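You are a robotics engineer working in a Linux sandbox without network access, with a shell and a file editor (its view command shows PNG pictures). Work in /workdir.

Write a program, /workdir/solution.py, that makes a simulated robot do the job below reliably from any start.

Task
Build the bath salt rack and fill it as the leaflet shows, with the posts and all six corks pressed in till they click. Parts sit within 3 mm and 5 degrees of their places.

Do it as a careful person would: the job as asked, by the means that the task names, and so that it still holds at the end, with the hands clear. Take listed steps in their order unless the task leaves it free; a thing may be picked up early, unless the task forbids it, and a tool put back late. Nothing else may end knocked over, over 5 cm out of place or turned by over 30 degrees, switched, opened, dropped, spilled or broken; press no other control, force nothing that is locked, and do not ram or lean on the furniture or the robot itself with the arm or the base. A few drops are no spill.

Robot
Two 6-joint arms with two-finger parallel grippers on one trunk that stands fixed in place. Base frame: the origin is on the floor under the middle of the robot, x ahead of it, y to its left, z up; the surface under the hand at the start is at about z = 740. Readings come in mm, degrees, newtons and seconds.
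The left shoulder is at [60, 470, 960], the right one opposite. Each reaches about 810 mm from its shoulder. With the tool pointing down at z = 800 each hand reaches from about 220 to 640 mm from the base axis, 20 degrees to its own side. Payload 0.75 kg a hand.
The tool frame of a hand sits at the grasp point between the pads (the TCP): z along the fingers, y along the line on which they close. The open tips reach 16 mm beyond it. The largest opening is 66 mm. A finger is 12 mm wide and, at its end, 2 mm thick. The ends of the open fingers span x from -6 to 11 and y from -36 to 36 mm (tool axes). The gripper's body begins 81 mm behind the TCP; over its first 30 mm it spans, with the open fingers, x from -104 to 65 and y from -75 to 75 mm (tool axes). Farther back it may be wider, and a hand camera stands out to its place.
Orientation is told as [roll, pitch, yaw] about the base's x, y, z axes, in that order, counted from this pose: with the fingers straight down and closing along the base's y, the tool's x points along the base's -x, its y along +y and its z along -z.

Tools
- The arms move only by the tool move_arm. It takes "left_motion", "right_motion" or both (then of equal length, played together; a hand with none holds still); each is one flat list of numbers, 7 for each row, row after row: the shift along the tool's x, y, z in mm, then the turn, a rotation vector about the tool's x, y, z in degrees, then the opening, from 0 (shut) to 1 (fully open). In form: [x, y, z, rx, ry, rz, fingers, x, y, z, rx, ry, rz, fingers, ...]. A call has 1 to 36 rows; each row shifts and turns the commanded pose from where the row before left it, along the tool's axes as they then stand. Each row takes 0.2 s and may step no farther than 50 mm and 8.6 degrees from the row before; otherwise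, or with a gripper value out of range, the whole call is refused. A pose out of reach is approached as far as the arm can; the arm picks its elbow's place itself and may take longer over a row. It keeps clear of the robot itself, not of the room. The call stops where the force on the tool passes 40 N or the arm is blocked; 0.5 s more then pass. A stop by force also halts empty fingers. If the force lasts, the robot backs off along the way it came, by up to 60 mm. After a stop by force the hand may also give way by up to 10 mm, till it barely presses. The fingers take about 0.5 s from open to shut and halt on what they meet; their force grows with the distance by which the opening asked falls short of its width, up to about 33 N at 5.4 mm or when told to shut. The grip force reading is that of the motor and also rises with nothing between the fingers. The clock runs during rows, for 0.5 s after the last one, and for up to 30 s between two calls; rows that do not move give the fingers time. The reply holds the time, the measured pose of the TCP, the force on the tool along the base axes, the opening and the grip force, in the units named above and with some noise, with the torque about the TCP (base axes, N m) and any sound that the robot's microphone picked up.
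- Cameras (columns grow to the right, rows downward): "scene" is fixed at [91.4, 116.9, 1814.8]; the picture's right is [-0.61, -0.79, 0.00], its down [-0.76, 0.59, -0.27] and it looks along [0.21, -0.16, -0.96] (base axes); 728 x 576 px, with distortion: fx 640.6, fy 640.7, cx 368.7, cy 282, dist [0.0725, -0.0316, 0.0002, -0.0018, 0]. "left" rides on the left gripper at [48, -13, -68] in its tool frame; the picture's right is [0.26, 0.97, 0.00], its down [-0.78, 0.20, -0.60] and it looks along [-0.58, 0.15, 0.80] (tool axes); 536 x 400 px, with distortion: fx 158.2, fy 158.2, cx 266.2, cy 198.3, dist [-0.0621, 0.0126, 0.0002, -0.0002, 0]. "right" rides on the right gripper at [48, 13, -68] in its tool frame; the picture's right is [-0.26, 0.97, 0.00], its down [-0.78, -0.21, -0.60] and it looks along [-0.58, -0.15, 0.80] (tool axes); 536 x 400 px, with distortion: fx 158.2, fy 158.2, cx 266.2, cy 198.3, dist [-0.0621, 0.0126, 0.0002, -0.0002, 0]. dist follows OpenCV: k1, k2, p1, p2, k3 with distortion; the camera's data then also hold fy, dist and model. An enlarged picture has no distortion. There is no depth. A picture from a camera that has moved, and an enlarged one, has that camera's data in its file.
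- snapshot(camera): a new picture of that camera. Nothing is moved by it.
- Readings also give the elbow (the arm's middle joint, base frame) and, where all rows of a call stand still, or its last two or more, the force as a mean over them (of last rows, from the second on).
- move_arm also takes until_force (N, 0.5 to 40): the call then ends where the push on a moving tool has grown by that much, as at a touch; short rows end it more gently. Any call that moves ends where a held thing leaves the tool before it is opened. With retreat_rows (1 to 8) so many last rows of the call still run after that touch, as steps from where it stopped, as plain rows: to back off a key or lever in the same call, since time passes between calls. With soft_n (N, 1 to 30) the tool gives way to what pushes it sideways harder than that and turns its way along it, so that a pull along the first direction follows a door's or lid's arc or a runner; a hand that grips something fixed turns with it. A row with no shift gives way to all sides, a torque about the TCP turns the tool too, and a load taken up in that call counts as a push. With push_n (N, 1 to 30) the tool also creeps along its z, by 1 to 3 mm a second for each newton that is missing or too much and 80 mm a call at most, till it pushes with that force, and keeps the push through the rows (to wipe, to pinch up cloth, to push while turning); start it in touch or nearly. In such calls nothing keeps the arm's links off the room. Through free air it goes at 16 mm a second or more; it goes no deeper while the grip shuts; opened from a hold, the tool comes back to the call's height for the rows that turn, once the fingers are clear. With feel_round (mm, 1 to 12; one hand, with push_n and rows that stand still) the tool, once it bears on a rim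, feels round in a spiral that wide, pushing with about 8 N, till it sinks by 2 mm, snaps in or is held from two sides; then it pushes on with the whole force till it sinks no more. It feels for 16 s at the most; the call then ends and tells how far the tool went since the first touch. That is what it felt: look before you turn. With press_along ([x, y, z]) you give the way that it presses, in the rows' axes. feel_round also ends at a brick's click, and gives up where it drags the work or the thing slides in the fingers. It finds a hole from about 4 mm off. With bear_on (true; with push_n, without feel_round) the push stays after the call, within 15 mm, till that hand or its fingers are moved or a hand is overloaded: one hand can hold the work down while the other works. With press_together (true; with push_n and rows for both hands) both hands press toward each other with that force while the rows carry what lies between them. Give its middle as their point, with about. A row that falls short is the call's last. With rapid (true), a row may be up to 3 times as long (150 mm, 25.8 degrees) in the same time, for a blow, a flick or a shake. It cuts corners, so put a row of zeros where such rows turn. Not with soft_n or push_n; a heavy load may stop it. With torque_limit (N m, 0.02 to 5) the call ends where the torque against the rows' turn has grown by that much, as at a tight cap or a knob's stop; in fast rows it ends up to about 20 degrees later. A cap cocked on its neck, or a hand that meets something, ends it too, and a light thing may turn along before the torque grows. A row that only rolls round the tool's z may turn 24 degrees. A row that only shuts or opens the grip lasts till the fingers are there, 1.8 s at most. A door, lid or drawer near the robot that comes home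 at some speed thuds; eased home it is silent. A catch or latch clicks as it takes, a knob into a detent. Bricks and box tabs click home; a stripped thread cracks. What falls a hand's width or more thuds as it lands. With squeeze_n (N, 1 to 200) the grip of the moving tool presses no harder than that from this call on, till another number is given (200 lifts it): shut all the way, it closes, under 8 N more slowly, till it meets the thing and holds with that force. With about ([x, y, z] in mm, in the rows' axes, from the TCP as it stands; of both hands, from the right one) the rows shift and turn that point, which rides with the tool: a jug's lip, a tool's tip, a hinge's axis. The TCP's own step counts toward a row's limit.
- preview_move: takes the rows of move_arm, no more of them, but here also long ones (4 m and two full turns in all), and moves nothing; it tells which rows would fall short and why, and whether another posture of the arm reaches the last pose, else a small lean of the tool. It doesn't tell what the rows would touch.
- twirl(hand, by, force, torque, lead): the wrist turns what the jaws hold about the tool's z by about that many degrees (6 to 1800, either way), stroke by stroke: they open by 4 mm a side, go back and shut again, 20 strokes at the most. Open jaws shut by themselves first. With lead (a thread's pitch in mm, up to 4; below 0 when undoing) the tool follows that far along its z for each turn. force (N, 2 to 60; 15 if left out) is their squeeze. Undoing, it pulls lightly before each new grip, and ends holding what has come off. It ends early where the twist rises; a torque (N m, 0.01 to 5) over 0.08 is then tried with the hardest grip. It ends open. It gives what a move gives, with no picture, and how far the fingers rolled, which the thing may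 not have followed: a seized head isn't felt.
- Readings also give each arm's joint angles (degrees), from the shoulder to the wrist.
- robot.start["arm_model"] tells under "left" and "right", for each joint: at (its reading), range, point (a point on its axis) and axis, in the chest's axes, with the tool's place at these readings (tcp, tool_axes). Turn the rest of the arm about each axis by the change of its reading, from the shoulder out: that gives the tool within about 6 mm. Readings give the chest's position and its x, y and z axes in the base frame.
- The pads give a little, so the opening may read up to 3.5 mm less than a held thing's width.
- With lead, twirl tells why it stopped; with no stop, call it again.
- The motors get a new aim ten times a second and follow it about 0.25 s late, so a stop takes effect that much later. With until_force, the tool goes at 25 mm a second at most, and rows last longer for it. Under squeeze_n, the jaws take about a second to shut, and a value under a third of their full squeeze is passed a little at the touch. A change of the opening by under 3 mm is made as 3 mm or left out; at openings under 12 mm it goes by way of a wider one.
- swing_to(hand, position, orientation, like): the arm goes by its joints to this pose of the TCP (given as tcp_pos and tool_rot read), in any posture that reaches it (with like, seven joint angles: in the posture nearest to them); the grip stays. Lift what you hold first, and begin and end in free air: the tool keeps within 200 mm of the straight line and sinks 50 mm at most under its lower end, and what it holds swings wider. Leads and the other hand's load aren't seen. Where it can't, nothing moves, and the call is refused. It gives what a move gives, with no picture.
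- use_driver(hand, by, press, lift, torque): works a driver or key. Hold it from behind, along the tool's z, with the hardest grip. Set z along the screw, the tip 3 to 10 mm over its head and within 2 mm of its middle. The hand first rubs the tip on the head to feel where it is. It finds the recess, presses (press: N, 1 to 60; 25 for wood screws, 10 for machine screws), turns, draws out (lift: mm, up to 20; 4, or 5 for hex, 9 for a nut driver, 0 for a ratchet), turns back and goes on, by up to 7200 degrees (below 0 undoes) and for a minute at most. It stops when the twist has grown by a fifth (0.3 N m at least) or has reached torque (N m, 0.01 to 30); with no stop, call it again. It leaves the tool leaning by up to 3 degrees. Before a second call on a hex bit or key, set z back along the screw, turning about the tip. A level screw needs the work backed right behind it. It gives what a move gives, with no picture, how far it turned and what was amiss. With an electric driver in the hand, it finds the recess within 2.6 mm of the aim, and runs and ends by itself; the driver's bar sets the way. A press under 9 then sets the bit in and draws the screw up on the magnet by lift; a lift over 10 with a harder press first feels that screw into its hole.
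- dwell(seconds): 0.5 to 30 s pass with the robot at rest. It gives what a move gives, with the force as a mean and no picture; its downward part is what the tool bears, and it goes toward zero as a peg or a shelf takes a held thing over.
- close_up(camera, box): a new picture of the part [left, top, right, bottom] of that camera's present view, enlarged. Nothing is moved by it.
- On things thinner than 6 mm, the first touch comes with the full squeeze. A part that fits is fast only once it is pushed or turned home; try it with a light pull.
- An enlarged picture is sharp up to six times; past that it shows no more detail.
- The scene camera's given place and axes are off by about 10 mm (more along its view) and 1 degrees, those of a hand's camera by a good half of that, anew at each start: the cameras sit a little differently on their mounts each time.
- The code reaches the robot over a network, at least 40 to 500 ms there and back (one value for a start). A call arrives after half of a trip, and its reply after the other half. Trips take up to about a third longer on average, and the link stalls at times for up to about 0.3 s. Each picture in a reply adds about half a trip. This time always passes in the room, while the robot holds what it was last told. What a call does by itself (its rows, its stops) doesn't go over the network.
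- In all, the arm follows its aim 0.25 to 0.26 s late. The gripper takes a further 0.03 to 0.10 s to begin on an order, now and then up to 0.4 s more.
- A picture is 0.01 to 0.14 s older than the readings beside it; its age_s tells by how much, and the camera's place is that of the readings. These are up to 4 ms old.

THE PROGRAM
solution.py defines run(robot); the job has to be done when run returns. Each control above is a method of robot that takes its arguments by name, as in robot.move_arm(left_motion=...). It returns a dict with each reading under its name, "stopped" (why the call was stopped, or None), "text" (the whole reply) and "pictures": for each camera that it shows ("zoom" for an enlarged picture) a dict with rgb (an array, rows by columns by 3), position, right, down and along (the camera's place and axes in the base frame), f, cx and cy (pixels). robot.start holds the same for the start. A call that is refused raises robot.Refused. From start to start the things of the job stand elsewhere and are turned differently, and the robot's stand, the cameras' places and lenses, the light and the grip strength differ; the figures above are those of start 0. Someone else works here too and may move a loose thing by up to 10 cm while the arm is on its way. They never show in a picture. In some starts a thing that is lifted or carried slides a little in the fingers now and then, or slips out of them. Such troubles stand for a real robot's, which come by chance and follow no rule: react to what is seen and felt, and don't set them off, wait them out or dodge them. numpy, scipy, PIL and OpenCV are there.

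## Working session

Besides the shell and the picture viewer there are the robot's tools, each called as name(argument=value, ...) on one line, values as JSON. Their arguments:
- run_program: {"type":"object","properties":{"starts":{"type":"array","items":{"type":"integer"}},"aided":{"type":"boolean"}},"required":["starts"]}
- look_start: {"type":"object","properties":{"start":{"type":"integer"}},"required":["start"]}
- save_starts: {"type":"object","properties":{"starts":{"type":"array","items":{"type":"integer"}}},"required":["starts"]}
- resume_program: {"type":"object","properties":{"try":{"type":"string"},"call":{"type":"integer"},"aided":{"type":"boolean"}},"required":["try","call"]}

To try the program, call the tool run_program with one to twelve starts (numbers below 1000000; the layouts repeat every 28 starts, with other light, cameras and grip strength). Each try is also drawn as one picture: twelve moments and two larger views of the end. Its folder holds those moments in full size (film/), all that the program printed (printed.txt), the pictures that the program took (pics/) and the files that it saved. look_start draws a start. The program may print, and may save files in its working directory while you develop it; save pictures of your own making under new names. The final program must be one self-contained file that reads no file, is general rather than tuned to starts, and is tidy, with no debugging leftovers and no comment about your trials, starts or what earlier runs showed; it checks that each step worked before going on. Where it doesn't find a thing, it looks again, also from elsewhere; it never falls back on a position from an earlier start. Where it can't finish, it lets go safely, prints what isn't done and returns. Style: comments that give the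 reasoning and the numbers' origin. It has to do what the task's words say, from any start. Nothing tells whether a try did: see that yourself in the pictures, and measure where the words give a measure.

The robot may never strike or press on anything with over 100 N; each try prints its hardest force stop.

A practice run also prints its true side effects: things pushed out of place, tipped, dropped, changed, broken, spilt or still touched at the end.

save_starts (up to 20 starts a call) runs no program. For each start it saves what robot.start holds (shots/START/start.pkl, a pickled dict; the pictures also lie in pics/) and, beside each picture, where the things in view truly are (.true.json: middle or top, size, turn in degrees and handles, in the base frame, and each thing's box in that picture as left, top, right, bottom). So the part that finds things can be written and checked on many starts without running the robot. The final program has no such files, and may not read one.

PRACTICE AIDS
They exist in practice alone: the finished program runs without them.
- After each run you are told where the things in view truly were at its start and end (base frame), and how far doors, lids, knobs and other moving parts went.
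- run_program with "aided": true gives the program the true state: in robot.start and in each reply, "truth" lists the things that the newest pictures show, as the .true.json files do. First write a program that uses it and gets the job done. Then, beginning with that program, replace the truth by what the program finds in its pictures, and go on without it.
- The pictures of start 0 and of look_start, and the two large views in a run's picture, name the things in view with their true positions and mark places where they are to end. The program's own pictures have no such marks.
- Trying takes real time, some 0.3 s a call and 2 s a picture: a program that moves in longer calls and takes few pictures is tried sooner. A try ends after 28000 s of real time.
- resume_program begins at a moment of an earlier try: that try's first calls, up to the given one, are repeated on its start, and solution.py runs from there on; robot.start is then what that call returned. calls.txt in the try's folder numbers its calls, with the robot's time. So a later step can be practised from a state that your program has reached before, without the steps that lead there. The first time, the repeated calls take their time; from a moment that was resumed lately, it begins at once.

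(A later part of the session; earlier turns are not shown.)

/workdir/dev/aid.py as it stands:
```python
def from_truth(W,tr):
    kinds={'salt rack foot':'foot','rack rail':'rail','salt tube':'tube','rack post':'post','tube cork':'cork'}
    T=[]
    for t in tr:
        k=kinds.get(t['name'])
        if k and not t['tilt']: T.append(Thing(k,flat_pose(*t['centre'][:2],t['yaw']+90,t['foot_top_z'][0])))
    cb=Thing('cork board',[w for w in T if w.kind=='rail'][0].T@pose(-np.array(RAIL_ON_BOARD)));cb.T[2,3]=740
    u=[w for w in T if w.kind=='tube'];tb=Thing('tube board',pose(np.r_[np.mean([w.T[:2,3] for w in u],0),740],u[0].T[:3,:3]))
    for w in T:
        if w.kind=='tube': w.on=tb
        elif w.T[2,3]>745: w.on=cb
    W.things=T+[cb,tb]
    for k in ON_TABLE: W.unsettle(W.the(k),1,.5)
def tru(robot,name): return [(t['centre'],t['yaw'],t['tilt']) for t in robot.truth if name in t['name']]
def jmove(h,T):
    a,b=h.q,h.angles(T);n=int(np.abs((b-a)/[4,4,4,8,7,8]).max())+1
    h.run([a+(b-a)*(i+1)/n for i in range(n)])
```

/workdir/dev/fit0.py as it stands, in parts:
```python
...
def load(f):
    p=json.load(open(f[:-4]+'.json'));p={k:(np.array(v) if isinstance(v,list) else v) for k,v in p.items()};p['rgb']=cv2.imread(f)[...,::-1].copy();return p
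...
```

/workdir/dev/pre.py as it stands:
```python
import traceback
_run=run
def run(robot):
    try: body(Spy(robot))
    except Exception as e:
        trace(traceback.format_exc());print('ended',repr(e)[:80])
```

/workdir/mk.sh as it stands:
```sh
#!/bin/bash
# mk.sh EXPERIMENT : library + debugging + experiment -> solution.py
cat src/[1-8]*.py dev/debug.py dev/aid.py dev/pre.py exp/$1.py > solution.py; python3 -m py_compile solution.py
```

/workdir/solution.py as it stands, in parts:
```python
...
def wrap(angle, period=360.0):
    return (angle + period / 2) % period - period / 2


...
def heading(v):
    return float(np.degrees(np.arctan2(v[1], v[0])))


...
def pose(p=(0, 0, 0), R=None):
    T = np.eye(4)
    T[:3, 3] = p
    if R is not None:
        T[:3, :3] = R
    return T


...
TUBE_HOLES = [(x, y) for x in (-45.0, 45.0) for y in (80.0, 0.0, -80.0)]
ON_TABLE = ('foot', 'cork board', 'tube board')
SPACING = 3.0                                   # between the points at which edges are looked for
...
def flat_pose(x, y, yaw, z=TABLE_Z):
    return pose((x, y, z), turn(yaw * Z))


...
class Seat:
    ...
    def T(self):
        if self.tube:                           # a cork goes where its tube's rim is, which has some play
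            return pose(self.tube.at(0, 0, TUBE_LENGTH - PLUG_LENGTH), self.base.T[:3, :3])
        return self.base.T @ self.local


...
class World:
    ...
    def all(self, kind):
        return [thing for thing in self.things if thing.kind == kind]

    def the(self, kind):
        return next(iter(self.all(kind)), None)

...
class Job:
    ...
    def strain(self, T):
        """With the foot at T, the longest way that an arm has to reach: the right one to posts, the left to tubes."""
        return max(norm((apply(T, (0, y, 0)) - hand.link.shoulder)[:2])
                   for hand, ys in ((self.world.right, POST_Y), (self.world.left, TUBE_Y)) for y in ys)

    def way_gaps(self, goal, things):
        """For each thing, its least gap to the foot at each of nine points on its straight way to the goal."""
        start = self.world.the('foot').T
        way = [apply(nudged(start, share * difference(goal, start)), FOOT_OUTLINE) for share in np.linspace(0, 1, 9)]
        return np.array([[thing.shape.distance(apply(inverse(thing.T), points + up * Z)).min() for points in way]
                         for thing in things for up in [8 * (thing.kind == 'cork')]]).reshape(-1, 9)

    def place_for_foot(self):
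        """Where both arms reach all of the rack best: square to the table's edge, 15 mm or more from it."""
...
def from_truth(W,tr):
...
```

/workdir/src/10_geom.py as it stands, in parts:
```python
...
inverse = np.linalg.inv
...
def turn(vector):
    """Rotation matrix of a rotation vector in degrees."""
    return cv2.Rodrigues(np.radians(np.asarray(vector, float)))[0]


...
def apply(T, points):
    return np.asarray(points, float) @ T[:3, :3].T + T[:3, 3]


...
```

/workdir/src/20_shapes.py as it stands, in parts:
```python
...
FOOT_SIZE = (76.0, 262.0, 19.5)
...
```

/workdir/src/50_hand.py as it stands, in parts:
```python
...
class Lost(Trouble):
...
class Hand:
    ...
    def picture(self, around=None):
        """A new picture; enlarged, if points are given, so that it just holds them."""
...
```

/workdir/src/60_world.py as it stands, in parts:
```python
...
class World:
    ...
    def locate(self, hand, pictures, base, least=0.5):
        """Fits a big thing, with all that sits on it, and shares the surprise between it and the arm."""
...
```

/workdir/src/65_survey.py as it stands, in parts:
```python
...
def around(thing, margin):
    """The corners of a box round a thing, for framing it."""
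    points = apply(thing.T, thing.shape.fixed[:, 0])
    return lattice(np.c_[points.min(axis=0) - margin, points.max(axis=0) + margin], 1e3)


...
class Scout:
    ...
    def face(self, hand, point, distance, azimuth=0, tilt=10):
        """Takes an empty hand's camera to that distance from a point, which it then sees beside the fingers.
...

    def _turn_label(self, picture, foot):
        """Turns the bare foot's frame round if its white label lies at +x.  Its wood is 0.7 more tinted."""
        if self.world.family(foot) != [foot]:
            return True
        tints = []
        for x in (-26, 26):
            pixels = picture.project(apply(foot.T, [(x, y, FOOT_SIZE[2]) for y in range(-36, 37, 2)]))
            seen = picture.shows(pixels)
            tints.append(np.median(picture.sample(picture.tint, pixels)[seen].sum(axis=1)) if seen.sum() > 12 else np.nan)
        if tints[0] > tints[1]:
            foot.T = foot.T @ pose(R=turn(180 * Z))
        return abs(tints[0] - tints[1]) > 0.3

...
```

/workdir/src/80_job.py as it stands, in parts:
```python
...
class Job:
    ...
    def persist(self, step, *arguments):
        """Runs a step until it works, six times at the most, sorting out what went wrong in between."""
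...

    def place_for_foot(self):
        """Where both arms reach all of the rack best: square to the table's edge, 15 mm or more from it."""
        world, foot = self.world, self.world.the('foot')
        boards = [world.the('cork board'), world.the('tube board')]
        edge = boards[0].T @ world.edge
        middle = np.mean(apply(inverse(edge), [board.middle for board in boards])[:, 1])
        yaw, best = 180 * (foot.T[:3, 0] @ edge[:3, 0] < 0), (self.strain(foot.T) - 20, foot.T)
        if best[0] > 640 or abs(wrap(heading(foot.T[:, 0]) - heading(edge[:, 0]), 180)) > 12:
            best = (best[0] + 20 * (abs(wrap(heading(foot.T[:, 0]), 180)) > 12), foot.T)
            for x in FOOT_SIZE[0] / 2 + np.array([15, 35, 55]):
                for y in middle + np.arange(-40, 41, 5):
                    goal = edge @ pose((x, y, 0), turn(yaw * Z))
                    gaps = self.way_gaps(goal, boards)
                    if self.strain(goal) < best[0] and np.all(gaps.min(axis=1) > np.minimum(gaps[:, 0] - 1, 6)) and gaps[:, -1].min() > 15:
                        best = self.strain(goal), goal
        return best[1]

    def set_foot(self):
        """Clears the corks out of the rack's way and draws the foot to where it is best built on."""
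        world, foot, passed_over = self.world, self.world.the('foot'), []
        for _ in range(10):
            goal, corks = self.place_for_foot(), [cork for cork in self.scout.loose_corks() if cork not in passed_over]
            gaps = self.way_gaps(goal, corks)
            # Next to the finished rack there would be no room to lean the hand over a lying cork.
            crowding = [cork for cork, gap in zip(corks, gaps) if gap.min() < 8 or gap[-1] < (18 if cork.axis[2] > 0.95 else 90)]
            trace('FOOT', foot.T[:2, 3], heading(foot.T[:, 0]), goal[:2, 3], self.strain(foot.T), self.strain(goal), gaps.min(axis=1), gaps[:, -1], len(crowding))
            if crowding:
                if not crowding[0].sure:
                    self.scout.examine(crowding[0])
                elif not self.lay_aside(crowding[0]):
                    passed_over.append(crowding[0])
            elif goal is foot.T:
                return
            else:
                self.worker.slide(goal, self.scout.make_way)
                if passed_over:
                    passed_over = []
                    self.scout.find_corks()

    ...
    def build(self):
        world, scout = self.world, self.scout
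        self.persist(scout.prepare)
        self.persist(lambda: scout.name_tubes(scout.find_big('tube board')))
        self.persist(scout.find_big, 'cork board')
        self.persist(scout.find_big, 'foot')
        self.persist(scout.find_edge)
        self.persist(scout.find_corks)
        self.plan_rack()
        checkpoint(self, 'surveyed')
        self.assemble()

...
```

```bash
cd /workdir && cat src/30_vision.py src/35_search.py; cat dev/t12.py dev/sv.py
```

```text
# ----------------------------------------------------------------------------------------------
# Seeing.  A thing is found by laying its edges on those of a picture.
# ----------------------------------------------------------------------------------------------
class Picture:
    def __init__(self, data):
        self.rgb = np.asarray(data['rgb'], np.float32)
        self.size = np.array(self.rgb.shape[1::-1])
        self.focal = np.array([data['f'], data.get('fy', data['f'])])
        self.centre = np.array([data['cx'], data['cy']])
        self.dist = np.asarray(data.get('dist', np.zeros(5)), float)
        axes = np.linalg.svd(np.c_[data['right'], data['down'], data['along']])
        self.T = pose(data['position'], axes[0] @ axes[2])      # corrected by whoever knows better
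        self.blind = np.zeros(self.rgb.shape[:2], np.float32)   # 1 where the fingers are
        self.smooth = cv2.GaussianBlur(self.rgb, (0, 0), 0.9)
        # The tint, red over green and green over blue, is much the same in light and in shadow.
        # The 12 keeps the grain of dark places out of it.
        self.tint = -np.diff(np.log(self.smooth + 12), axis=2)
        layers = np.dstack([self.smooth, self.tint[..., 0]])
        self.slopes = [cv2.Sobel(layers, -1, dx, 1 - dx, ksize=3) / 8 for dx in (1, 0)]
        self.light = cv2.GaussianBlur(self.rgb.mean(axis=2), (0, 0), 3.0) + 12

    @property
    def eye(self):
        return self.T[:3, 3]

    def project(self, points):
        """Pixels of points; far outside the picture for those that lie behind or beside the lens."""
        p = (np.asarray(points, float) - self.eye) @ self.T[:3, :3]
        x, y = np.moveaxis(p[..., :2] / np.maximum(p[..., 2:], 1e-3), -1, 0)
        k1, k2, p1, p2, k3 = self.dist
        r2 = np.minimum(x * x + y * y, 1.5 * np.sum((self.size / 2 / self.focal) ** 2))
        radial = 1 + r2 * (k1 + r2 * (k2 + r2 * k3))
        bent = np.stack([x * radial + 2 * p1 * x * y + p2 * (r2 + 2 * x * x),
                         y * radial + 2 * p2 * x * y + p1 * (r2 + 2 * y * y)], axis=-1)
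        return np.where(p[..., 2:] > 5, np.clip(bent * self.focal + self.centre, -9e3, 9e3), -9e3)

    def rays(self, pixels):
        K = np.array([[self.focal[0], 0, self.centre[0]], [0, self.focal[1], self.centre[1]], [0, 0, 1]])
        flat = cv2.undistortPoints(np.asarray(pixels, float).reshape(-1, 1, 2), K, self.dist)[:, 0]
        return np.c_[flat, np.ones(len(flat))] @ self.T[:3, :3].T

    @staticmethod
    def sample(layer, pixels, outside=0.0):
        grid = np.asarray(pixels, np.float32)
        flat = grid if grid.ndim == 3 else grid.reshape(-1, 1, 2)
        out = cv2.remap(layer, flat, None, cv2.INTER_LINEAR, borderValue=(outside,) * 4)
        return out.reshape(grid.shape[:-1] + layer.shape[2:])

    def shows(self, pixels, margin=3):
        inside = np.all((pixels > margin) & (pixels < self.size - 1 - margin), axis=-1)
        return inside & (self.sample(self.blind, pixels) < 0.5)


def first_hit(things, eye, rays, grow=0.0):
    first = np.full(len(rays), np.inf)
    for thing in things:
        first = np.minimum(first, thing.shape.hit(apply(inverse(thing.T), eye), rays @ thing.T[:3, :3], grow))
    return first


class Edges:
    """The edge points of some things that a picture should show, and what it shows around them."""

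    def __init__(self, picture, things, others):
        self.picture, parts, eye = picture, [], picture.eye
        for thing in things:
            place, tangent, out, outline = thing.shape.edges(apply(inverse(thing.T), eye))
            R = thing.T[:3, :3].T
            parts.append((apply(thing.T, place), tangent @ R, out @ R, outline,
                          (place[:, 2] < 0.1) & (thing.kind in ON_TABLE)))
        place, tangent, out, outline, low = [np.concatenate(column) for column in zip(*parts)]
        pixels = picture.project(place)
        keep = picture.shows(pixels) if len(place) else np.zeros(0, bool)
        rays = place[keep] - eye
        keep[keep] = (first_hit(things, eye, rays, -0.3) > 0.995) & (first_hit(others, eye, rays, 0.5) > 0.98)
        self.place, self.pixels, self.count = place[keep], pixels[keep], int(keep.sum())
        along = picture.project(self.place + 0.1 * tangent[keep]) - self.pixels
        # Points that crowd together in the picture tell no more than one in every three pixels.
        self.weight = np.minimum(1, np.linalg.norm(along, axis=1) * 10 * SPACING / 3)
        # An edge that lies on the table is lost in its own shadow: good to search by, but not to measure.
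        self.weight *= np.where(low[keep], 0.15, 1.0)
        self.normal = unit(along) @ np.array([[0.0, 1], [-1, 0]])
        outward = picture.project(self.place + 0.1 * out[keep]) - self.pixels
        self.normal *= np.where(np.sum(outward * self.normal, axis=1) < 0, -1, 1)[:, None]
        beyond = self.place + 1.5 * unit(out[keep]) - eye
        self.on_table = outline[keep] & np.isinf(first_hit(list(things) + list(others), eye, beyond))

    def jacobian(self, pivot):
        """Pixels across each edge per mm of shift and per degree of turn about the pivot."""
        shift = np.stack([np.sum((self.picture.project(self.place + 0.1 * axis) - self.pixels) * self.normal, axis=1)
                          for axis in np.eye(3)], axis=1) * 10
        return np.c_[shift, np.radians(np.cross(self.place - pivot, shift))]

    def profiles(self, offsets):
        """At these offsets across each edge: the slope along it, and how much of an edge it is (0..1)."""
        picture = self.picture
        grid = self.pixels[:, None] + offsets[None, :, None] * self.normal[:, None]
        gx, gy = [picture.sample(layer, grid) for layer in picture.slopes]
        nx, ny = self.normal[:, 0, None, None], self.normal[:, 1, None, None]
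        across, along = gx * nx + gy * ny, gy * nx - gx * ny
        slope = np.linalg.norm(across[..., :3], axis=-1)
        clean = np.maximum(slope - 1.5 * np.linalg.norm(along[..., :3], axis=-1), 0)
        contrast = clean / picture.sample(picture.light, grid, 255.0)
        reddening = np.maximum(across[..., 3] - 1.5 * np.abs(along[..., 3]), 0)
        # Half marks go to a slope of 4 % of the brightness a pixel, about four times the grain.
        strength = contrast ** 2 / (contrast ** 2 + 0.04 ** 2)
        to_red = reddening ** 2 / (reddening ** 2 + 0.06 ** 2)
        strength = np.where(self.on_table[:, None], 0.5 * strength + 0.5 * to_red, strength)
        seen = picture.shows(grid, 1)
        return slope * seen, strength * seen

    def nearest(self, reach):
        """Offset and strength of the best edge within reach of each point."""
        offsets = np.arange(-reach - 0.5, reach + 0.6, 0.5)
        slope, strength = self.profiles(offsets)
        before, here, after = slope[:, :-2], slope[:, 1:-1], slope[:, 2:]
        strength = np.where((here > before) & (here >= after), strength[:, 1:-1], 0)
        best = np.argmax(strength * np.exp(-(offsets[1:-1] / reach) ** 2), axis=1)
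        a, b, c, strength = [v[np.arange(self.count), best] for v in (before, here, after, strength)]
        return offsets[best + 1] + 0.25 * np.clip((c - a) / np.maximum(2 * b - a - c, 1e-6), -1, 1), strength


class Fit:
    """Moves things as one rigid body until their edges lie on those of the pictures.

    spread: the doubt about their pose, as a 6 x 6 matrix whose columns are one-sigma steps about the pivot.
    The things get their new poses; move is the rigid motion that they made, match the share of
    their edges that was found, and doubt what is left of the spread, as a covariance.
    """
    random = np.random.default_rng(0)

    def __init__(self, pictures, things, others, pivot, spread, search=True):
        self.pictures, self.things, self.others = pictures, things, others
        self.pivot, self.spread = np.asarray(pivot, float), spread
        self.began = [thing.T for thing in things]
        self.state = np.zeros(spread.shape[1])
        self.move, self.match, self.count = np.eye(4), 0.0, 0
        self.doubt = spread @ spread.T
        scatter = np.eye(len(self.state))
        for _ in range(4 * search):
            scatter = self._search(scatter)
            if scatter is None:
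                break
        for reach in (3.0, 2.5, 2.0, 1.5, 1.5):
            self._polish(reach)

    def _set(self, state):
        self.state = state
        self.move = nudged(pose(self.pivot), self.spread @ state) @ pose(-self.pivot)
        for thing, T in zip(self.things, self.began):
            thing.T = self.move @ T

    def _edges(self):
        views = [e for e in (Edges(p, self.things, self.others) for p in self.pictures) if e.count]
        if sum(e.count for e in views) < 10:
            return [], None, None
        pivot = apply(self.move, self.pivot)
        return (views, np.concatenate([e.jacobian(pivot) for e in views]) @ self.spread,
                np.concatenate([e.weight for e in views]))

    def _search(self, scatter):
        """Tries many poses at once on the edge profiles and narrows down round the best of them."""
        views, J, weight = self._edges()
        if not views:
            return None
        sway = np.sqrt(np.mean(np.sum((J @ scatter) ** 2, axis=1)))
        if sway < 1.0:
            return None
        reach = int(min(80, 3 * sway + 4))
        profile = np.concatenate([e.profiles(np.arange(-reach, reach + 1.0))[1] for e in views])
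        some = self.random.choice(len(J), min(len(J), 300), replace=False, p=weight / weight.sum())
        J, profile, mean = J[some], profile[some].astype(np.float32), np.zeros(len(self.state))
        for _ in range(2):
            # The profiles are widened to the gaps between the trials, so that none falls through.
            width = max(1.0, 0.25 * np.sqrt(np.mean(np.sum((J @ scatter) ** 2, axis=1))))
            wide = cv2.dilate(profile, np.ones((1, 2 * int(width / 2) + 1), np.uint8))
            wide = np.pad(cv2.GaussianBlur(wide, (2 * int(2 * width) + 1, 1), 0.7 * width), ((0, 0), (1, 1)))
            trials = mean + self.random.standard_normal((3000, len(mean))) @ scatter.T
            column = np.clip(np.rint(trials @ J.T).astype(int) + reach + 1, 0, 2 * reach + 2)
            score = wide[np.arange(len(J)), column].mean(axis=1)
            score -= 0.004 * np.sum((self.state + trials) ** 2, axis=1)
            best = trials[np.argsort(-score)[:30]]
            mean = best[:6].mean(axis=0)
            scatter = np.linalg.cholesky((best - mean).T @ (best - mean) / len(best) + 0.03 * scatter @ scatter.T)
        self._set(self.state + mean)
        return scatter

    def _polish(self, reach):
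        views, J, weight = self._edges()
        if not views:
            self.match = self.count = 0
            return
        offset, strength = [np.concatenate(v) for v in zip(*[e.nearest(reach) for e in views])]
        step = np.zeros(len(self.state))
        for _ in range(4):
            miss = offset - J @ step
            # Neighbours share their errors, so each point counts as if it were off by a whole pixel.
            w = weight * strength / (1 + (miss / (0.4 * reach)) ** 2) ** 2
            H = J.T @ (J * w[:, None]) + np.eye(len(step))
            step = np.linalg.solve(H, J.T @ (w * offset) - self.state)
        self._set(self.state + step)
        self.count = float(weight.sum())
        self.match = float(np.sum(weight * (strength > 0.25) * (np.abs(miss) < 1.0)) / self.count)
        self.doubt = self.spread @ np.linalg.inv(H) @ self.spread.T


# ----------------------------------------------------------------------------------------------
# Searching by colour, for things whose place isn't known well enough to go by their edges.
# ----------------------------------------------------------------------------------------------
CELL = 4.0
GRID = np.stack(np.meshgrid(np.arange(100, 820, CELL), np.arange(-760, 760, CELL), [0.0], indexing='ij'), -1)[:, :, 0]


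def ramp(value, low, high):
    return np.clip((value - low) / (high - low), 0, 1)


def from_above(picture, z):
    """The picture laid flat on the grid at that height: how much each cell looks like wood, and like the table.

    The table's red over green exceeds its green over blue by about 1; wood has 0.3 to 0.7 of both.
    """
    points = GRID + z * Z
    pixels = picture.project(points)
    seen = picture.shows(pixels) & (unit(picture.eye - points)[..., 2] > 0.5)
    red, yellow = np.moveaxis(picture.sample(picture.tint, pixels), -1, 0)
    table = ramp(red - yellow, 0.25, 0.55)
    return seen * ramp(yellow, -0.1, 0.3) * (1 - table), seen * table


def spot_slab(picture, kind, yaws, taken, side=0):
    """The flat pose at which a wooden slab of that kind fits best: wood within, table around, nothing taken."""
    half = SHAPES[kind].boxes[0][1]
    wood, table = from_above(picture, TABLE_Z + 2 * half[2])
    for thing in taken:
        middle, size = thing.shape.boxes[0]
        wood[np.all(np.abs(apply(inverse(thing.T), GRID) - middle)[..., :2] < size[:2] + 4, axis=-1)] = 0
    steps = np.arange(-46, 47) * CELL
    offsets, best = np.stack(np.meshgrid(steps, steps, [0.0], indexing='ij'), -1)[:, :, 0], (-1.0, None)
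    for yaw in yaws:
        outside = np.max(np.abs(offsets @ turn(yaw * Z))[..., :2] - half[:2], axis=-1)
        inner, ring = outside < -2, (outside > 2) & (outside < 20)
        score = cv2.filter2D(wood - table, -1, inner / inner.sum() - ring / ring.sum(), borderType=cv2.BORDER_CONSTANT) / 2
        score[side * GRID[..., 1] < 0] = -1
        if score.max() > best[0]:
            best = score.max(), flat_pose(*GRID.reshape(-1, 3)[score.argmax(), :2], yaw)
    return best


def front_edge(picture):
    """A pose on the table's front edge, facing inward, from where the red begins; None if little of it is seen."""
    table = from_above(picture, TABLE_Z)[1]
    seen = picture.shows(picture.project(GRID + TABLE_Z * Z))
    red = cv2.erode((table > 0.5).astype(np.uint8), np.ones((2, 3)), anchor=(1, 0)) > 0
    first, columns = red.argmax(axis=0), np.arange(red.shape[1])
    before = np.maximum(first - 3, 0)
    good = red.any(axis=0) & seen[before, columns] & (first > 3)
    x, y = GRID[first, columns][good, :2].T - np.array([[CELL / 2], [0]])
    good = np.abs(y - picture.eye[1]) < 300
    if good.sum() < 40:
        return None
    x, y = x[good], y[good]
    slope = min(np.arange(-0.2, 0.2, 0.005), key=lambda b: np.mean(np.minimum(np.abs(x - b * y - np.median(x - b * y)), 6)))
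    start = np.median(x - slope * y)
    return flat_pose(start, 0, -heading((1, slope))) if np.sum(np.abs(x - slope * y - start) < 5) > 35 else None


def floor_map(things, corner, size):
    """The height of whatever is highest, for each square millimetre of a patch of the table."""
    cells = np.stack(np.meshgrid(np.arange(size), np.arange(size), [0.0], indexing='ij'), -1).reshape(-1, 3)
    eye = np.r_[corner[:2] + size / 2, 1e5]
    depth = first_hit(things, eye, cells + (*corner[:2], TABLE_Z) - eye)
    return (eye[2] + np.minimum(depth, 1) * (TABLE_Z - eye[2])).reshape(size, size)


def strip_points(board):
    """Points on the tops of a board's two strips."""
    return np.concatenate([apply(board.T, middle + half * lattice([(-0.8, 0.8), (-0.9, 0.9), (1, 1)], 0.05))
                           for middle, half in board.shape.boxes[1:3]])


def wood_colour(picture, colour, things):
    """The median colour of the boards' pale wood in a picture, or None if they are out of view."""
    points = np.concatenate([strip_points(thing) for thing in things if thing.kind.endswith('board')])
    pixels = picture.project(points)
    seen = picture.shows(pixels) & (first_hit(things, picture.eye, points - picture.eye) > 0.99)
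    return np.median(picture.sample(colour, pixels)[seen], axis=0) if seen.sum() > 60 else None


def salt_hue(picture, tube, things):
    """The hue of a tube's salt, which shows its true colour only through the mouth; None if that is hidden."""
    points = apply(tube.T, [(x, y, SALT_LEVEL) for x in range(-8, 9) for y in range(-8, 9) if np.hypot(x, y) <= 8])
    mouth = points + (picture.eye - points) * (TUBE_LENGTH - SALT_LEVEL) / (picture.eye - points)[:, 2:]
    pixels, wood = picture.project(points), wood_colour(picture, picture.tint, things)
    seen = picture.shows(pixels) & (np.linalg.norm(mouth - tube.at(0, 0, TUBE_LENGTH), axis=1) < 8.5)
    if seen.sum() < 20 or wood is None:
        return None
    # Under white light the wood's tint is 0.2 and 0.35; what differs from that is the camera's cast.
    red, yellow = np.median(picture.sample(picture.tint, pixels)[seen], axis=0) - wood + (0.2, 0.35)
    return heading((red + yellow / 2, 0.866 * yellow))


class Clues:
    """How much each pixel of a picture looks like a cork's head and like its plug, from -1 to 1.

    All is counted from the boards' pale wood, which takes the camera's colour cast and exposure out.
    A head is 0.1 redder than that wood, 0.1 less yellow and 0.55 darker; a plug is much like the wood.
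    """

    def __init__(self, picture, things):
        self.picture = picture
        colour = np.dstack([picture.tint, np.log(picture.smooth.mean(axis=2) + 12)])
        wood = wood_colour(picture, colour, things)
        self.usable = wood is not None
        red, yellow, light = np.moveaxis(colour - (wood if self.usable else 0), -1, 0)
        table, bright = ramp(red - yellow, 0.5, 0.75), ramp(light, -0.32, -0.15)
        head = (ramp(red - yellow, 0.07, 0.15) * ramp(red, -0.02, 0.04) * ramp(yellow, -0.3, -0.22)
                * ramp(light, -1.6, -1.3) * (1 - bright) * (1 - table))
        plug = (1 - ramp(red - yellow, 0.25, 0.45)) * ramp(light, -0.75, -0.3) * (1 - head)
        # Shaded wood, a head's side and a plug in its head's shadow look alike, and count for little.
        self.head = (1.15 * head - 0.15 - 0.85 * np.maximum(table, bright)).astype(np.float32)
        self.plug = (plug - np.maximum(table, 0.4 * head)).astype(np.float32)
        self.depth = None
        self.explain(things)

    def explain(self, things):
        """Notes how far along each pixel's ray the first known thing is, and which pixels show a cork."""
        picture, step = self.picture, 2
        columns, rows = [np.arange(step / 2 - 0.5, n, step) for n in picture.size]
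        rays = unit(picture.rays(np.stack(np.meshgrid(columns, rows), axis=-1)))
        solid, cork = [cv2.resize(np.minimum(hit, 5e3).reshape(len(rows), -1).astype(np.float32), tuple(picture.size),
                                  interpolation=cv2.INTER_NEAREST)
                       for hit in (first_hit(things, picture.eye, rays),
                                   first_hit([t for t in things if t.kind in ('cork', 'post', 'tube')], picture.eye, rays, 1.5))]
        self.depth = solid if self.depth is None else np.minimum(self.depth, solid)
        self.head[cork < 5e3] = np.minimum(self.head[cork < 5e3], 0)
        self.plug[solid < 5e3] = np.minimum(self.plug[solid < 5e3], 0)

    def blobs(self):
        """The places and areas (mm^2) of patches that look like part of a cork's head."""
        picture, found = self.picture, []
        mask = cv2.morphologyEx(((self.head > 0.2) & (picture.blind < 0.1)).astype(np.uint8), cv2.MORPH_OPEN, np.ones((3, 3)))
        thickness = cv2.distanceTransform(mask, cv2.DIST_L2, 3)
        for row, column in np.argwhere((thickness >= cv2.dilate(thickness, np.ones((15, 15)))) & (thickness > 1.9)):
            ray = picture.rays([column, row])[0]
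            if unit(ray)[2] < -0.4:
                reach = min(self.depth[row, column] / norm(ray), (TABLE_Z - picture.eye[2]) / ray[2]) + 17 / ray[2]
                found.append((thickness[row, column] * reach / picture.focal[0], picture.eye + reach * ray))
        return found

    def score(self, shape, R, places):
        """For a cork turned by R at each of the places: the area (mm^2) that speaks for it, less that against."""
        picture, middle = self.picture, places.mean(axis=0) + R[:, 2] * shape.height / 2
        along = unit(middle - picture.eye)
        steps = np.arange(-shape.radius, shape.radius, 2.0)
        sheet = np.stack(np.meshgrid(steps, steps, [0.0]), -1).reshape(-1, 3) @ turn_between(Z, along).T
        eye, rays = (picture.eye - places.mean(axis=0)) @ R, (middle + sheet - picture.eye) @ R
        hit = shape.hit(eye, rays)
        skin = eye + rays[hit < np.inf] * hit[hit < np.inf, None]
        points = places[:, None] + skin @ R.T
        pixels = picture.project(points)
        seen = picture.shows(pixels) & (picture.sample(self.depth, pixels) > np.linalg.norm(points - picture.eye, axis=-1) - 3)
        likeness = np.where(skin[:, 2] > PLUG_LENGTH - 0.01, picture.sample(self.head, pixels), picture.sample(self.plug, pixels))
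        return 4 * np.sum(seen * likeness, axis=1), 4 * np.sum(seen, axis=1)


# A cork rests on its plug, on its head, on its head's side, or on the rims of both, which tips it by 22 degrees.
CORK_RESTS = [np.eye(3), turn(180 * X)] + [turn(a * Z) @ turn(tilt * Y) for tilt in (90, 68) for a in range(0, 360, 20)]


def guess_cork(clues, things, near):
    """The resting poses near a point that best explain the pictures: area for, area seen, pose; best first."""
    shape, reach, guesses = SHAPES['cork'], 36, []
    floor = floor_map(things, near - reach, 2 * reach + 1)
    steps = np.arange(-12, 13, 2.0)
    shifts = np.stack(np.meshgrid(steps, steps, [0.0]), -1).reshape(-1, 3)
    for R in CORK_RESTS:
        rim = (shape.fixed[::2, 0] - 17.5 * Z) @ R.T
        cells = np.clip(np.rint(shifts[:, None, :2] + 0.95 * rim[:, :2] + reach).astype(int), 0, 2 * reach)
        heights = np.max(floor[cells[..., 0], cells[..., 1]] - rim[:, 2], axis=1)
        places = np.c_[near[:2] + shifts[:, :2], heights] - 17.5 * R[:, 2]
        if R[2, 2] > 0.99:
            holes = [board.at(x, y, CORK_STRIP_TOP - PLUG_LENGTH) for board in things if board.kind == 'cork board'
                     for x, y in CORK_HOLES]
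            places = np.array([hole for hole in holes if norm((hole - near)[:2]) < 20] + list(places))
        good, seen = np.sum([clue.score(shape, R, places) for clue in clues], axis=0)
        guesses.append((good.max(), seen[good.argmax()], pose(places[good.argmax()], R)))
    return sorted(guesses, key=lambda guess: -guess[0])


def identify_cork(clues, things, near):
    """The cork near a point and its merit: about 2 for a clear one, under 0.9 for other things.

    The best few guesses are fitted by their edges, which decide.
    """
    best, tested = (0.0, None), []
    for good, seen, T in guess_cork(clues, things, near):
        if len(tested) == 5 or good < max(100, 0.15 * seen):
            break
        # Lying guesses come in dozens; only unlike ones are worth a fit.
        if any(angle_between(T[:3, 2], axis) < 50 for axis in tested):
            continue
        tested.append(T[:3, 2])
        cork, lying = Thing('cork', T), abs(T[2, 2]) < 0.9
        fit = Fit([clue.picture for clue in clues], [cork], things, cork.middle,
                  np.diag([1.5, 1.5, 1.0, 6, 6, 10] if lying else [1.5, 1.5, 1.0, 4, 4, 0.1]))
        good, seen = np.sum([clue.score(cork.shape, cork.T[:3, :3], cork.T[None, :3, 3]) for clue in clues], axis=0)[:, 0]
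        merit = good / max(seen, 300) + 1.5 * fit.match * min(1, fit.count / 30)
        trace('    guess', angle_between(cork.axis, Z), heading(cork.axis), good, seen, fit.match, fit.count, merit)
        if merit > best[0]:
            best = merit, cork
    return best


# offline planner test on the corks found in run 023
import pickle,time,sys
exec(open('/workdir/solution.py').read().replace("LOG=open('log.txt','w')","LOG=sys.stdout"))
src=open('/workdir/dev/sv.py').read().split('\n',1)[1];exec(src)
class Rb: pass
_t=trace
for s in [int(a) for a in sys.argv[1:]] or SS:
    r=Rb();r.start=pickle.load(open(f'/workdir/shots/{s%28}/start.pkl','rb'));J=Job(r);W=J.world
    d=sv2(s);W.things=things_of(d['corks1'][1]);cb=W.the('cork board');W.edge=pose((-140,0,0));P=[]
    for k in('corks0','corks1'):
        p=pic_of(d[k][0][0]);c0=[t for t in things_of(d[k][1]) if t.kind=='cork board'][0];p.T=cb.T@inverse(c0.T)@p.T;P.append(p)
    for t,c in zip(W.all('tube'),HUES): t.name=c+' tube'
    trace=lambda *a:0;show=lambda *a:0;it=iter(P)
    J.scout._clues=lambda *a:(lambda p:p and Clues(p,W.things))(next(it,None));J.scout.find_corks();trace=_t
    foot=W.the('foot');goal=J.place_for_foot();ck=J.scout.loose_corks();g=J.way_gaps(goal,ck)
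    print('==',s,len(ck),'foot',foot.T[:2,3],round(heading(foot.T[:,0])),'->',goal[:2,3],round(J.strain(foot.T)),round(J.strain(goal)))
    J.scout.free_spot=lambda:np.array([-70,-200,0.]);J.worker.take=lambda *a:0;J.put_away=lambda h:print('    -> seat cost',h.origin.cost)
    rest=[]
    for c,gap in zip(ck,g):
        if gap.min()<8 or gap[-1]<(18 if c.axis[2]>.95 else 90):
            t=time.time();print('  aside',round(angle_between(c.axis,Z)),round(gap.min()),round(gap[-1]),end=' ');J.lay_aside(c);print('    t',round(time.time()-t,1));W.things.remove(c)
        elif c.axis[2]<.95 or c.middle[0]>cb.T[0,3]+20: rest.append(c)
    W.put(foot,goal);J.plan_rack()
    for n,t in zip(['left post','right post','rail']+[c+' tube' for c in HUES],W.all('post')+W.all('rail')+W.all('tube')): t.T=J.seats[n].T;t.on=foot
    far=max([v for v in J.seats.values() if v.tube],key=lambda v:v.T[1,3])
    for c in rest:
        t=time.time();print('  direct',round(angle_between(c.axis,Z)),apply(inverse(cb.T),c.middle),end=' ');J.worker.plan(W.right,c,[far])
exec(open('/workdir/dev/fit0.py').read())
def pic_of(d):
    T=d['T'];p=Picture(dict(rgb=d['rgb'],f=d['focal'][0],fy=d['focal'][1],cx=d['centre'][0],cy=d['centre'][1],dist=d['dist'],right=T[:3,0],down=T[:3,1],along=T[:3,2],position=T[:3,3]))
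    p.blind=d['blind'].astype(np.float32);return p
def sv(s): return pickle.load(open(f'/workdir/runs/015_start{s}/sv.pkl','rb'))
def sv2(s): return pickle.load(open(f'/workdir/runs/023_start{s}/sv.pkl','rb'))
SS=(29,30,31,32,36,38,41,42,46,47,50,55)
def things_of(l):
    T=[Thing(k,M) for k,M,_ in l]
    for t,(_,_,on) in zip(T,l): t.on=on and [u for u in T if u.kind==on][0]
    return T
```

```bash
cd /workdir && cat > dev/t13.py <<'EOF'
# foot goal for all layouts, from the truth
import pickle,time,sys,json
exec(open('/workdir/solution.py').read().replace("LOG=open('log.txt','w')","LOG=sys.stdout"))
class Rb: pass
for s in range(28):
    r=Rb();r.start=pickle.load(open(f'/workdir/shots/{s}/start.pkl','rb'));J=Job(r);W=J.world
    tr={}
    import glob
    for f in glob.glob(f'/workdir/shots/{s}/pics/*.true.json'):
        d=json.load(open(f));d=d if isinstance(d,list) else d.get('things',d)
        for t in d: tr[(t['name'],tuple(t['centre']))]=t
    try: from_truth(W,list(tr.values()))
    except Exception as e: print(s,'no',e);continue
    foot=W.the('foot');cb=W.the('cork board');tb=W.the('tube board')
    if foot is None: print(s,'no foot');continue
    for b in (cb,tb):
        y=wrap(heading(b.T[:,0]),90 if b is tb else 180);b.T=flat_pose(*b.T[:2,3],y)
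    W.edge=pose((-140,0,0))
    goal=J.place_for_foot();g=J.way_gaps(goal,[cb,tb])
    print(s,len(W.all('tube')),'cb',cb.T[:2,3],round(heading(cb.T[:,0])),'tb',tb.T[:2,3],round(heading(tb.T[:,0])),'foot',foot.T[:2,3],round(wrap(heading(foot.T[:,0]),180)),'->',goal[:2,3],round(J.strain(foot.T)),round(J.strain(goal)),g[:,0],g[:,-1])
EOF
./mk.sh full; python3 dev/t13.py
```

```text
0 6 cb [ 409.  -311.2] 1 tb [404.3 298. ] 1 foot [472.  -2.] -4 -> [316.8 -13.2] 723 631 [41.2 36.3] [35.6 47.6]
1 6 cb [ 370. -355.] 0 tb [354.7 252. ] 1 foot [421. -59.] -1 -> [283.  -31.5] 716 632 [31.4 48.9] [59.5 19.8]
2 6 cb [ 370. -405.] 0 tb [354. 171.] -2 foot [ 366. -118.] -1 -> [ 283. -107.] 743 703 [22.4 25.8] [34.  17.1]
3 6 cb [ 370. -305.] 0 tb [363.  274.5] 3 foot [376. -10.] -1 -> [283.  -15.2] 661 617 [30.4 20.5] [25.7 22.8]
4 6 cb [ 420. -305.] 0 tb [413. 299.] -1 foot [446.  -1.] 7 -> [333. -13.] 696 638 [36.3 33.4] [28.  50.7]
5 6 cb [ 470. -405.] 0 tb [454.3 175. ] -3 foot [ 513. -114.] 5 -> [ 383. -105.] 816 739 [24.2 19.5] [36.  19.5]
6 5 cb [ 368. -413.] 0 tb [350. 209.] 0 foot [370. -94.] -25 -> [281. -72.] 701 670 [51.2 37.2] [77. 19.]
7 6 cb [ 413.1 -311.5] -3 tb [418.3 306.8] -1 foot [446.  -8.] -4 -> [341.3 -18.5] 703 641 [40.2 50.5] [24.9 63.5]
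8 6 cb [ 520. -355.] 0 tb [513. 245.] 1 foot [549. -40.] 2 -> [433. -35.] 776 702 [49.8 22.9] [56.  16.3]
9 6 cb [ 455.  -205.2] 1 tb [458.7 393.8] 1 foot [468.  80.] 7 -> [363.1  72.7] 776 728 [17.6 48.7] [15.4 57.4]
10 6 cb [ 470. -355.] 0 tb [446.3 217. ] 0 foot [496. -62.] -1 -> [383. -64.] 759 703 [28.4 16.4] [27. 19.]
11 6 cb [ 520. -305.] 0 tb [520. 285.] 0 foot [537.  -9.] 9 -> [433. -15.] 751 685 [27.7 27.7] [26. 38.]
12 6 cb [ 520. -255.] 0 tb [520. 335.] 0 foot [554.  38.] -4 -> [433.  25.] 804 719 [26.7 32.7] [16. 48.]
13 6 cb [ 370. -355.] 0 tb [370. 235.] 0 foot [379. -47.] 19 -> [283. -45.] 696 645 [38.8 14.8] [46. 18.]
14 6 cb [ 420. -355.] 0 tb [406.  236.5] 1 foot [401. -52.] 45 -> [333.  -44.2] 712 663 [50.5 36.7] [46.8 17.1]
15 6 cb [ 470. -205.] 0 tb [453.  405.5] 1 foot [442.  98.] -25 -> [383.   75.2] 803 740 [35.2 41.9] [16.2 66.6]
16 6 cb [ 470. -405.] 0 tb [470. 185.] 0 foot [ 449. -114.] -9 -> [383. -95.] 770 730 [22.7 32.7] [46. 18.]
17 6 cb [ 470. -255.] 0 tb [458. 317.] 0 foot [483.  32.] 4 -> [383.  26.] 747 696 [20.7 20.7] [17. 29.]
18 6 cb [ 470. -255.] 0 tb [458.3 326.5] -2 foot [503.  36.] -1 -> [383.   25.8] 768 695 [26.4 26.1] [16.7 39.9]
19 5 cb [ 420. -355.] 0 tb [393.  221.8] 2 foot [471. -65.] -2 -> [333.  -61.6] 746 679 [24.8 25. ] [29.4 18.2]
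20 6 cb [ 520. -305.] 0 tb [501.7 282.5] 0 foot [520. -19.] 27 -> [433.  -16.2] 758 687 [19.  36.5] [24.8 36.8]
21 6 cb [ 520. -355.] 0 tb [514.3 240.5] 2 foot [536. -59.] -12 -> [433.  -42.2] 768 708 [27.  32.8] [48.8 17.4]
22 6 cb [ 470. -355.] 0 tb [459.5 237. ] -1 foot [492. -68.] 2 -> [383. -44.] 764 685 [21.8 40.6] [47.  19.6]
23 6 cb [ 370. -405.] 0 tb [360. 172.] 0 foot [ 385. -111.] 0 -> [ 283.  -106.5] 746 703 [30. 21.] [34.5 16.5]
24 6 cb [ 520. -355.] 0 tb [520. 218.] 0 foot [540. -60.] 0 -> [433.  -63.5] 784 727 [31. 16.] [27.5 19.5]
25 6 cb [ 520. -355.] 0 tb [508.3 235. ] 3 foot [544. -52.] -10 -> [433. -50.] 769 715 [34.4 21.3] [41.  18.1]
26 6 cb [ 370. -255.] 0 tb [364.7 349.5] -2 foot [355.  49.] 37 -> [355.  49.] 654 654 [43.5 43.9] [43.5 43.9]
27 6 cb [ 470. -305.] 0 tb [456.3 272.5] -3 foot [475. -23.] 4 -> [383.  -16.2] 719 661 [15.7 28.5] [24.7 28.4]
```

```bash
cd /workdir && python3 - <<'EOF'
import re
p='src/80_job.py';s=open(p).read()
a=s.index('    def place_for_foot');b=s.index('    def set_foot')
s=s[:a]+'''    def place_for_foot(self):
        """Where both arms reach all of the rack best: square to the table's edge and 15 mm or more from it.

        It stays where it is unless that saves 20 mm of reach, which is ample up to 640 mm.
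        """
        world, foot = self.world, self.world.the('foot')
        boards = [world.the('cork board'), world.the('tube board')]
        edge = boards[0].T @ world.edge
        middle = np.mean(apply(inverse(edge), [board.middle for board in boards])[:, 1])
        yaw = heading(foot.T[:, 0]) - heading(edge[:, 0])

        def cost(goal):
            gaps = self.way_gaps(goal, boards)
            scrapes = np.maximum(0, np.minimum(gaps[:, 0] - 1, 6) - gaps.min(axis=1)).sum()
            skew = abs(wrap(heading(goal[:, 0]) - heading(edge[:, 0]), 180))
            return max(640, self.strain(goal)) + 0.6 * skew + 3 * max(0, 16 - gaps[:, -1].min()) + 15 * scrapes

        goals = [edge @ pose((FOOT_SIZE[0] / 2 + x, middle + y, 0), turn((yaw - wrap(yaw, 180)) * Z))
                 for x in (15, 35, 55) for y in sorted(range(-40, 41, 4), key=abs)]
        goal = min(goals, key=cost)
        return goal if cost(goal) < cost(foot.T) - 20 else foot.T

'''+s[b:]
s=s.replace("""        self.persist(scout.find_edge)
""","""        self.persist(scout.compare_arms)
        self.persist(scout.find_edge)
""")
open(p,'w').write(s)
p='src/65_survey.py';s=open(p).read()
s=s.replace('''    def _turn_label(self''','''    def compare_arms(self):
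        """Lets both hands see the foot, which ties what the one has measured to the other's."""
        foot = self.world.the('foot')
        for hand in self.world.hands:
            if self.face(hand, foot.middle, 330, -30 * hand.sign):
                if not self.world.locate(hand, [hand.picture(around(foot, 40))], foot):
                    raise Lost(foot)

    def _turn_label(self''')
open(p,'w').write(s)
EOF
./mk.sh full; python3 dev/t13.py | cut -c1-200 | awk '{print}' | sed 's/cb .*foot/foot/'
```

```text
0 6 foot [472.  -2.] -4 -> [316.7  -8.2] 723 635 [41.2 36.3] [40.6 42.6]
1 6 foot [421. -59.] -1 -> [283.  -39.5] 716 640 [31.4 48.9] [51.5 27.8]
2 6 foot [ 366. -118.] -1 -> [ 283. -105.] 743 701 [22.4 25.8] [36.  15.1]
3 6 foot [376. -10.] -1 -> [283.  -15.2] 661 617 [30.4 20.5] [25.7 22.8]
4 6 foot [446.  -1.] 7 -> [333. -15.] 696 637 [36.3 33.4] [26.  52.7]
5 6 foot [ 513. -114.] 5 -> [ 383. -103.] 816 737 [24.2 19.5] [38.  17.5]
6 5 foot [370. -94.] -25 -> [281. -70.] 701 668 [51.2 37.2] [79. 17.]
7 6 foot [446.  -8.] -4 -> [341.3 -18.5] 703 641 [40.2 50.5] [24.9 63.5]
8 6 foot [549. -40.] 2 -> [433. -35.] 776 702 [49.8 22.9] [56.  16.3]
9 6 foot [468.  80.] 7 -> [363.1  72.7] 776 728 [17.6 48.7] [15.4 57.4]
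10 6 foot [496. -62.] -1 -> [383. -61.] 759 700 [28.4 16.4] [30. 16.]
11 6 foot [537.  -9.] 9 -> [433. -14.] 751 686 [27.7 27.7] [27. 37.]
12 6 foot [554.  38.] -4 -> [433.  24.] 804 718 [26.7 32.7] [15. 49.]
13 6 foot [379. -47.] 19 -> [283. -44.] 696 644 [38.8 14.8] [47. 17.]
14 6 foot [401. -52.] 45 -> [333.  -43.2] 712 662 [50.5 36.7] [47.8 16.1]
15 6 foot [442.  98.] -25 -> [383.   76.2] 803 740 [35.2 41.9] [17.2 65.6]
16 6 foot [ 449. -114.] -9 -> [383. -94.] 770 729 [22.7 32.7] [47. 17.]
17 6 foot [483.  32.] 4 -> [383.  27.] 747 696 [20.7 20.7] [18. 28.]
18 6 foot [503.  36.] -1 -> [383.   27.8] 768 697 [26.4 26.1] [18.7 38. ]
19 5 foot [471. -65.] -2 -> [333.  -58.6] 746 676 [24.8 25. ] [32.4 15.2]
20 6 foot [520. -19.] 27 -> [433.  -15.2] 758 686 [19.  36.5] [25.8 35.8]
21 6 foot [536. -59.] -12 -> [433.  -41.2] 768 708 [27.  32.8] [49.8 16.4]
22 6 foot [492. -68.] 2 -> [383. -43.] 764 684 [21.8 40.6] [48.  18.6]
23 6 foot [ 385. -111.] 0 -> [ 283.  -108.5] 746 705 [30. 21.] [32.5 18.5]
24 6 foot [540. -60.] 0 -> [433.  -60.5] 784 724 [31. 16.] [30.5 16.5]
25 6 foot [544. -52.] -10 -> [433. -48.] 769 713 [34.4 21.3] [43.  16.1]
26 6 foot [355.  49.] 37 -> [355.  49.] 654 654 [43.5 43.9] [43.5 43.9]
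27 6 foot [475. -23.] 4 -> [383.  -16.2] 719 661 [15.7 28.5] [24.7 28.4]
```

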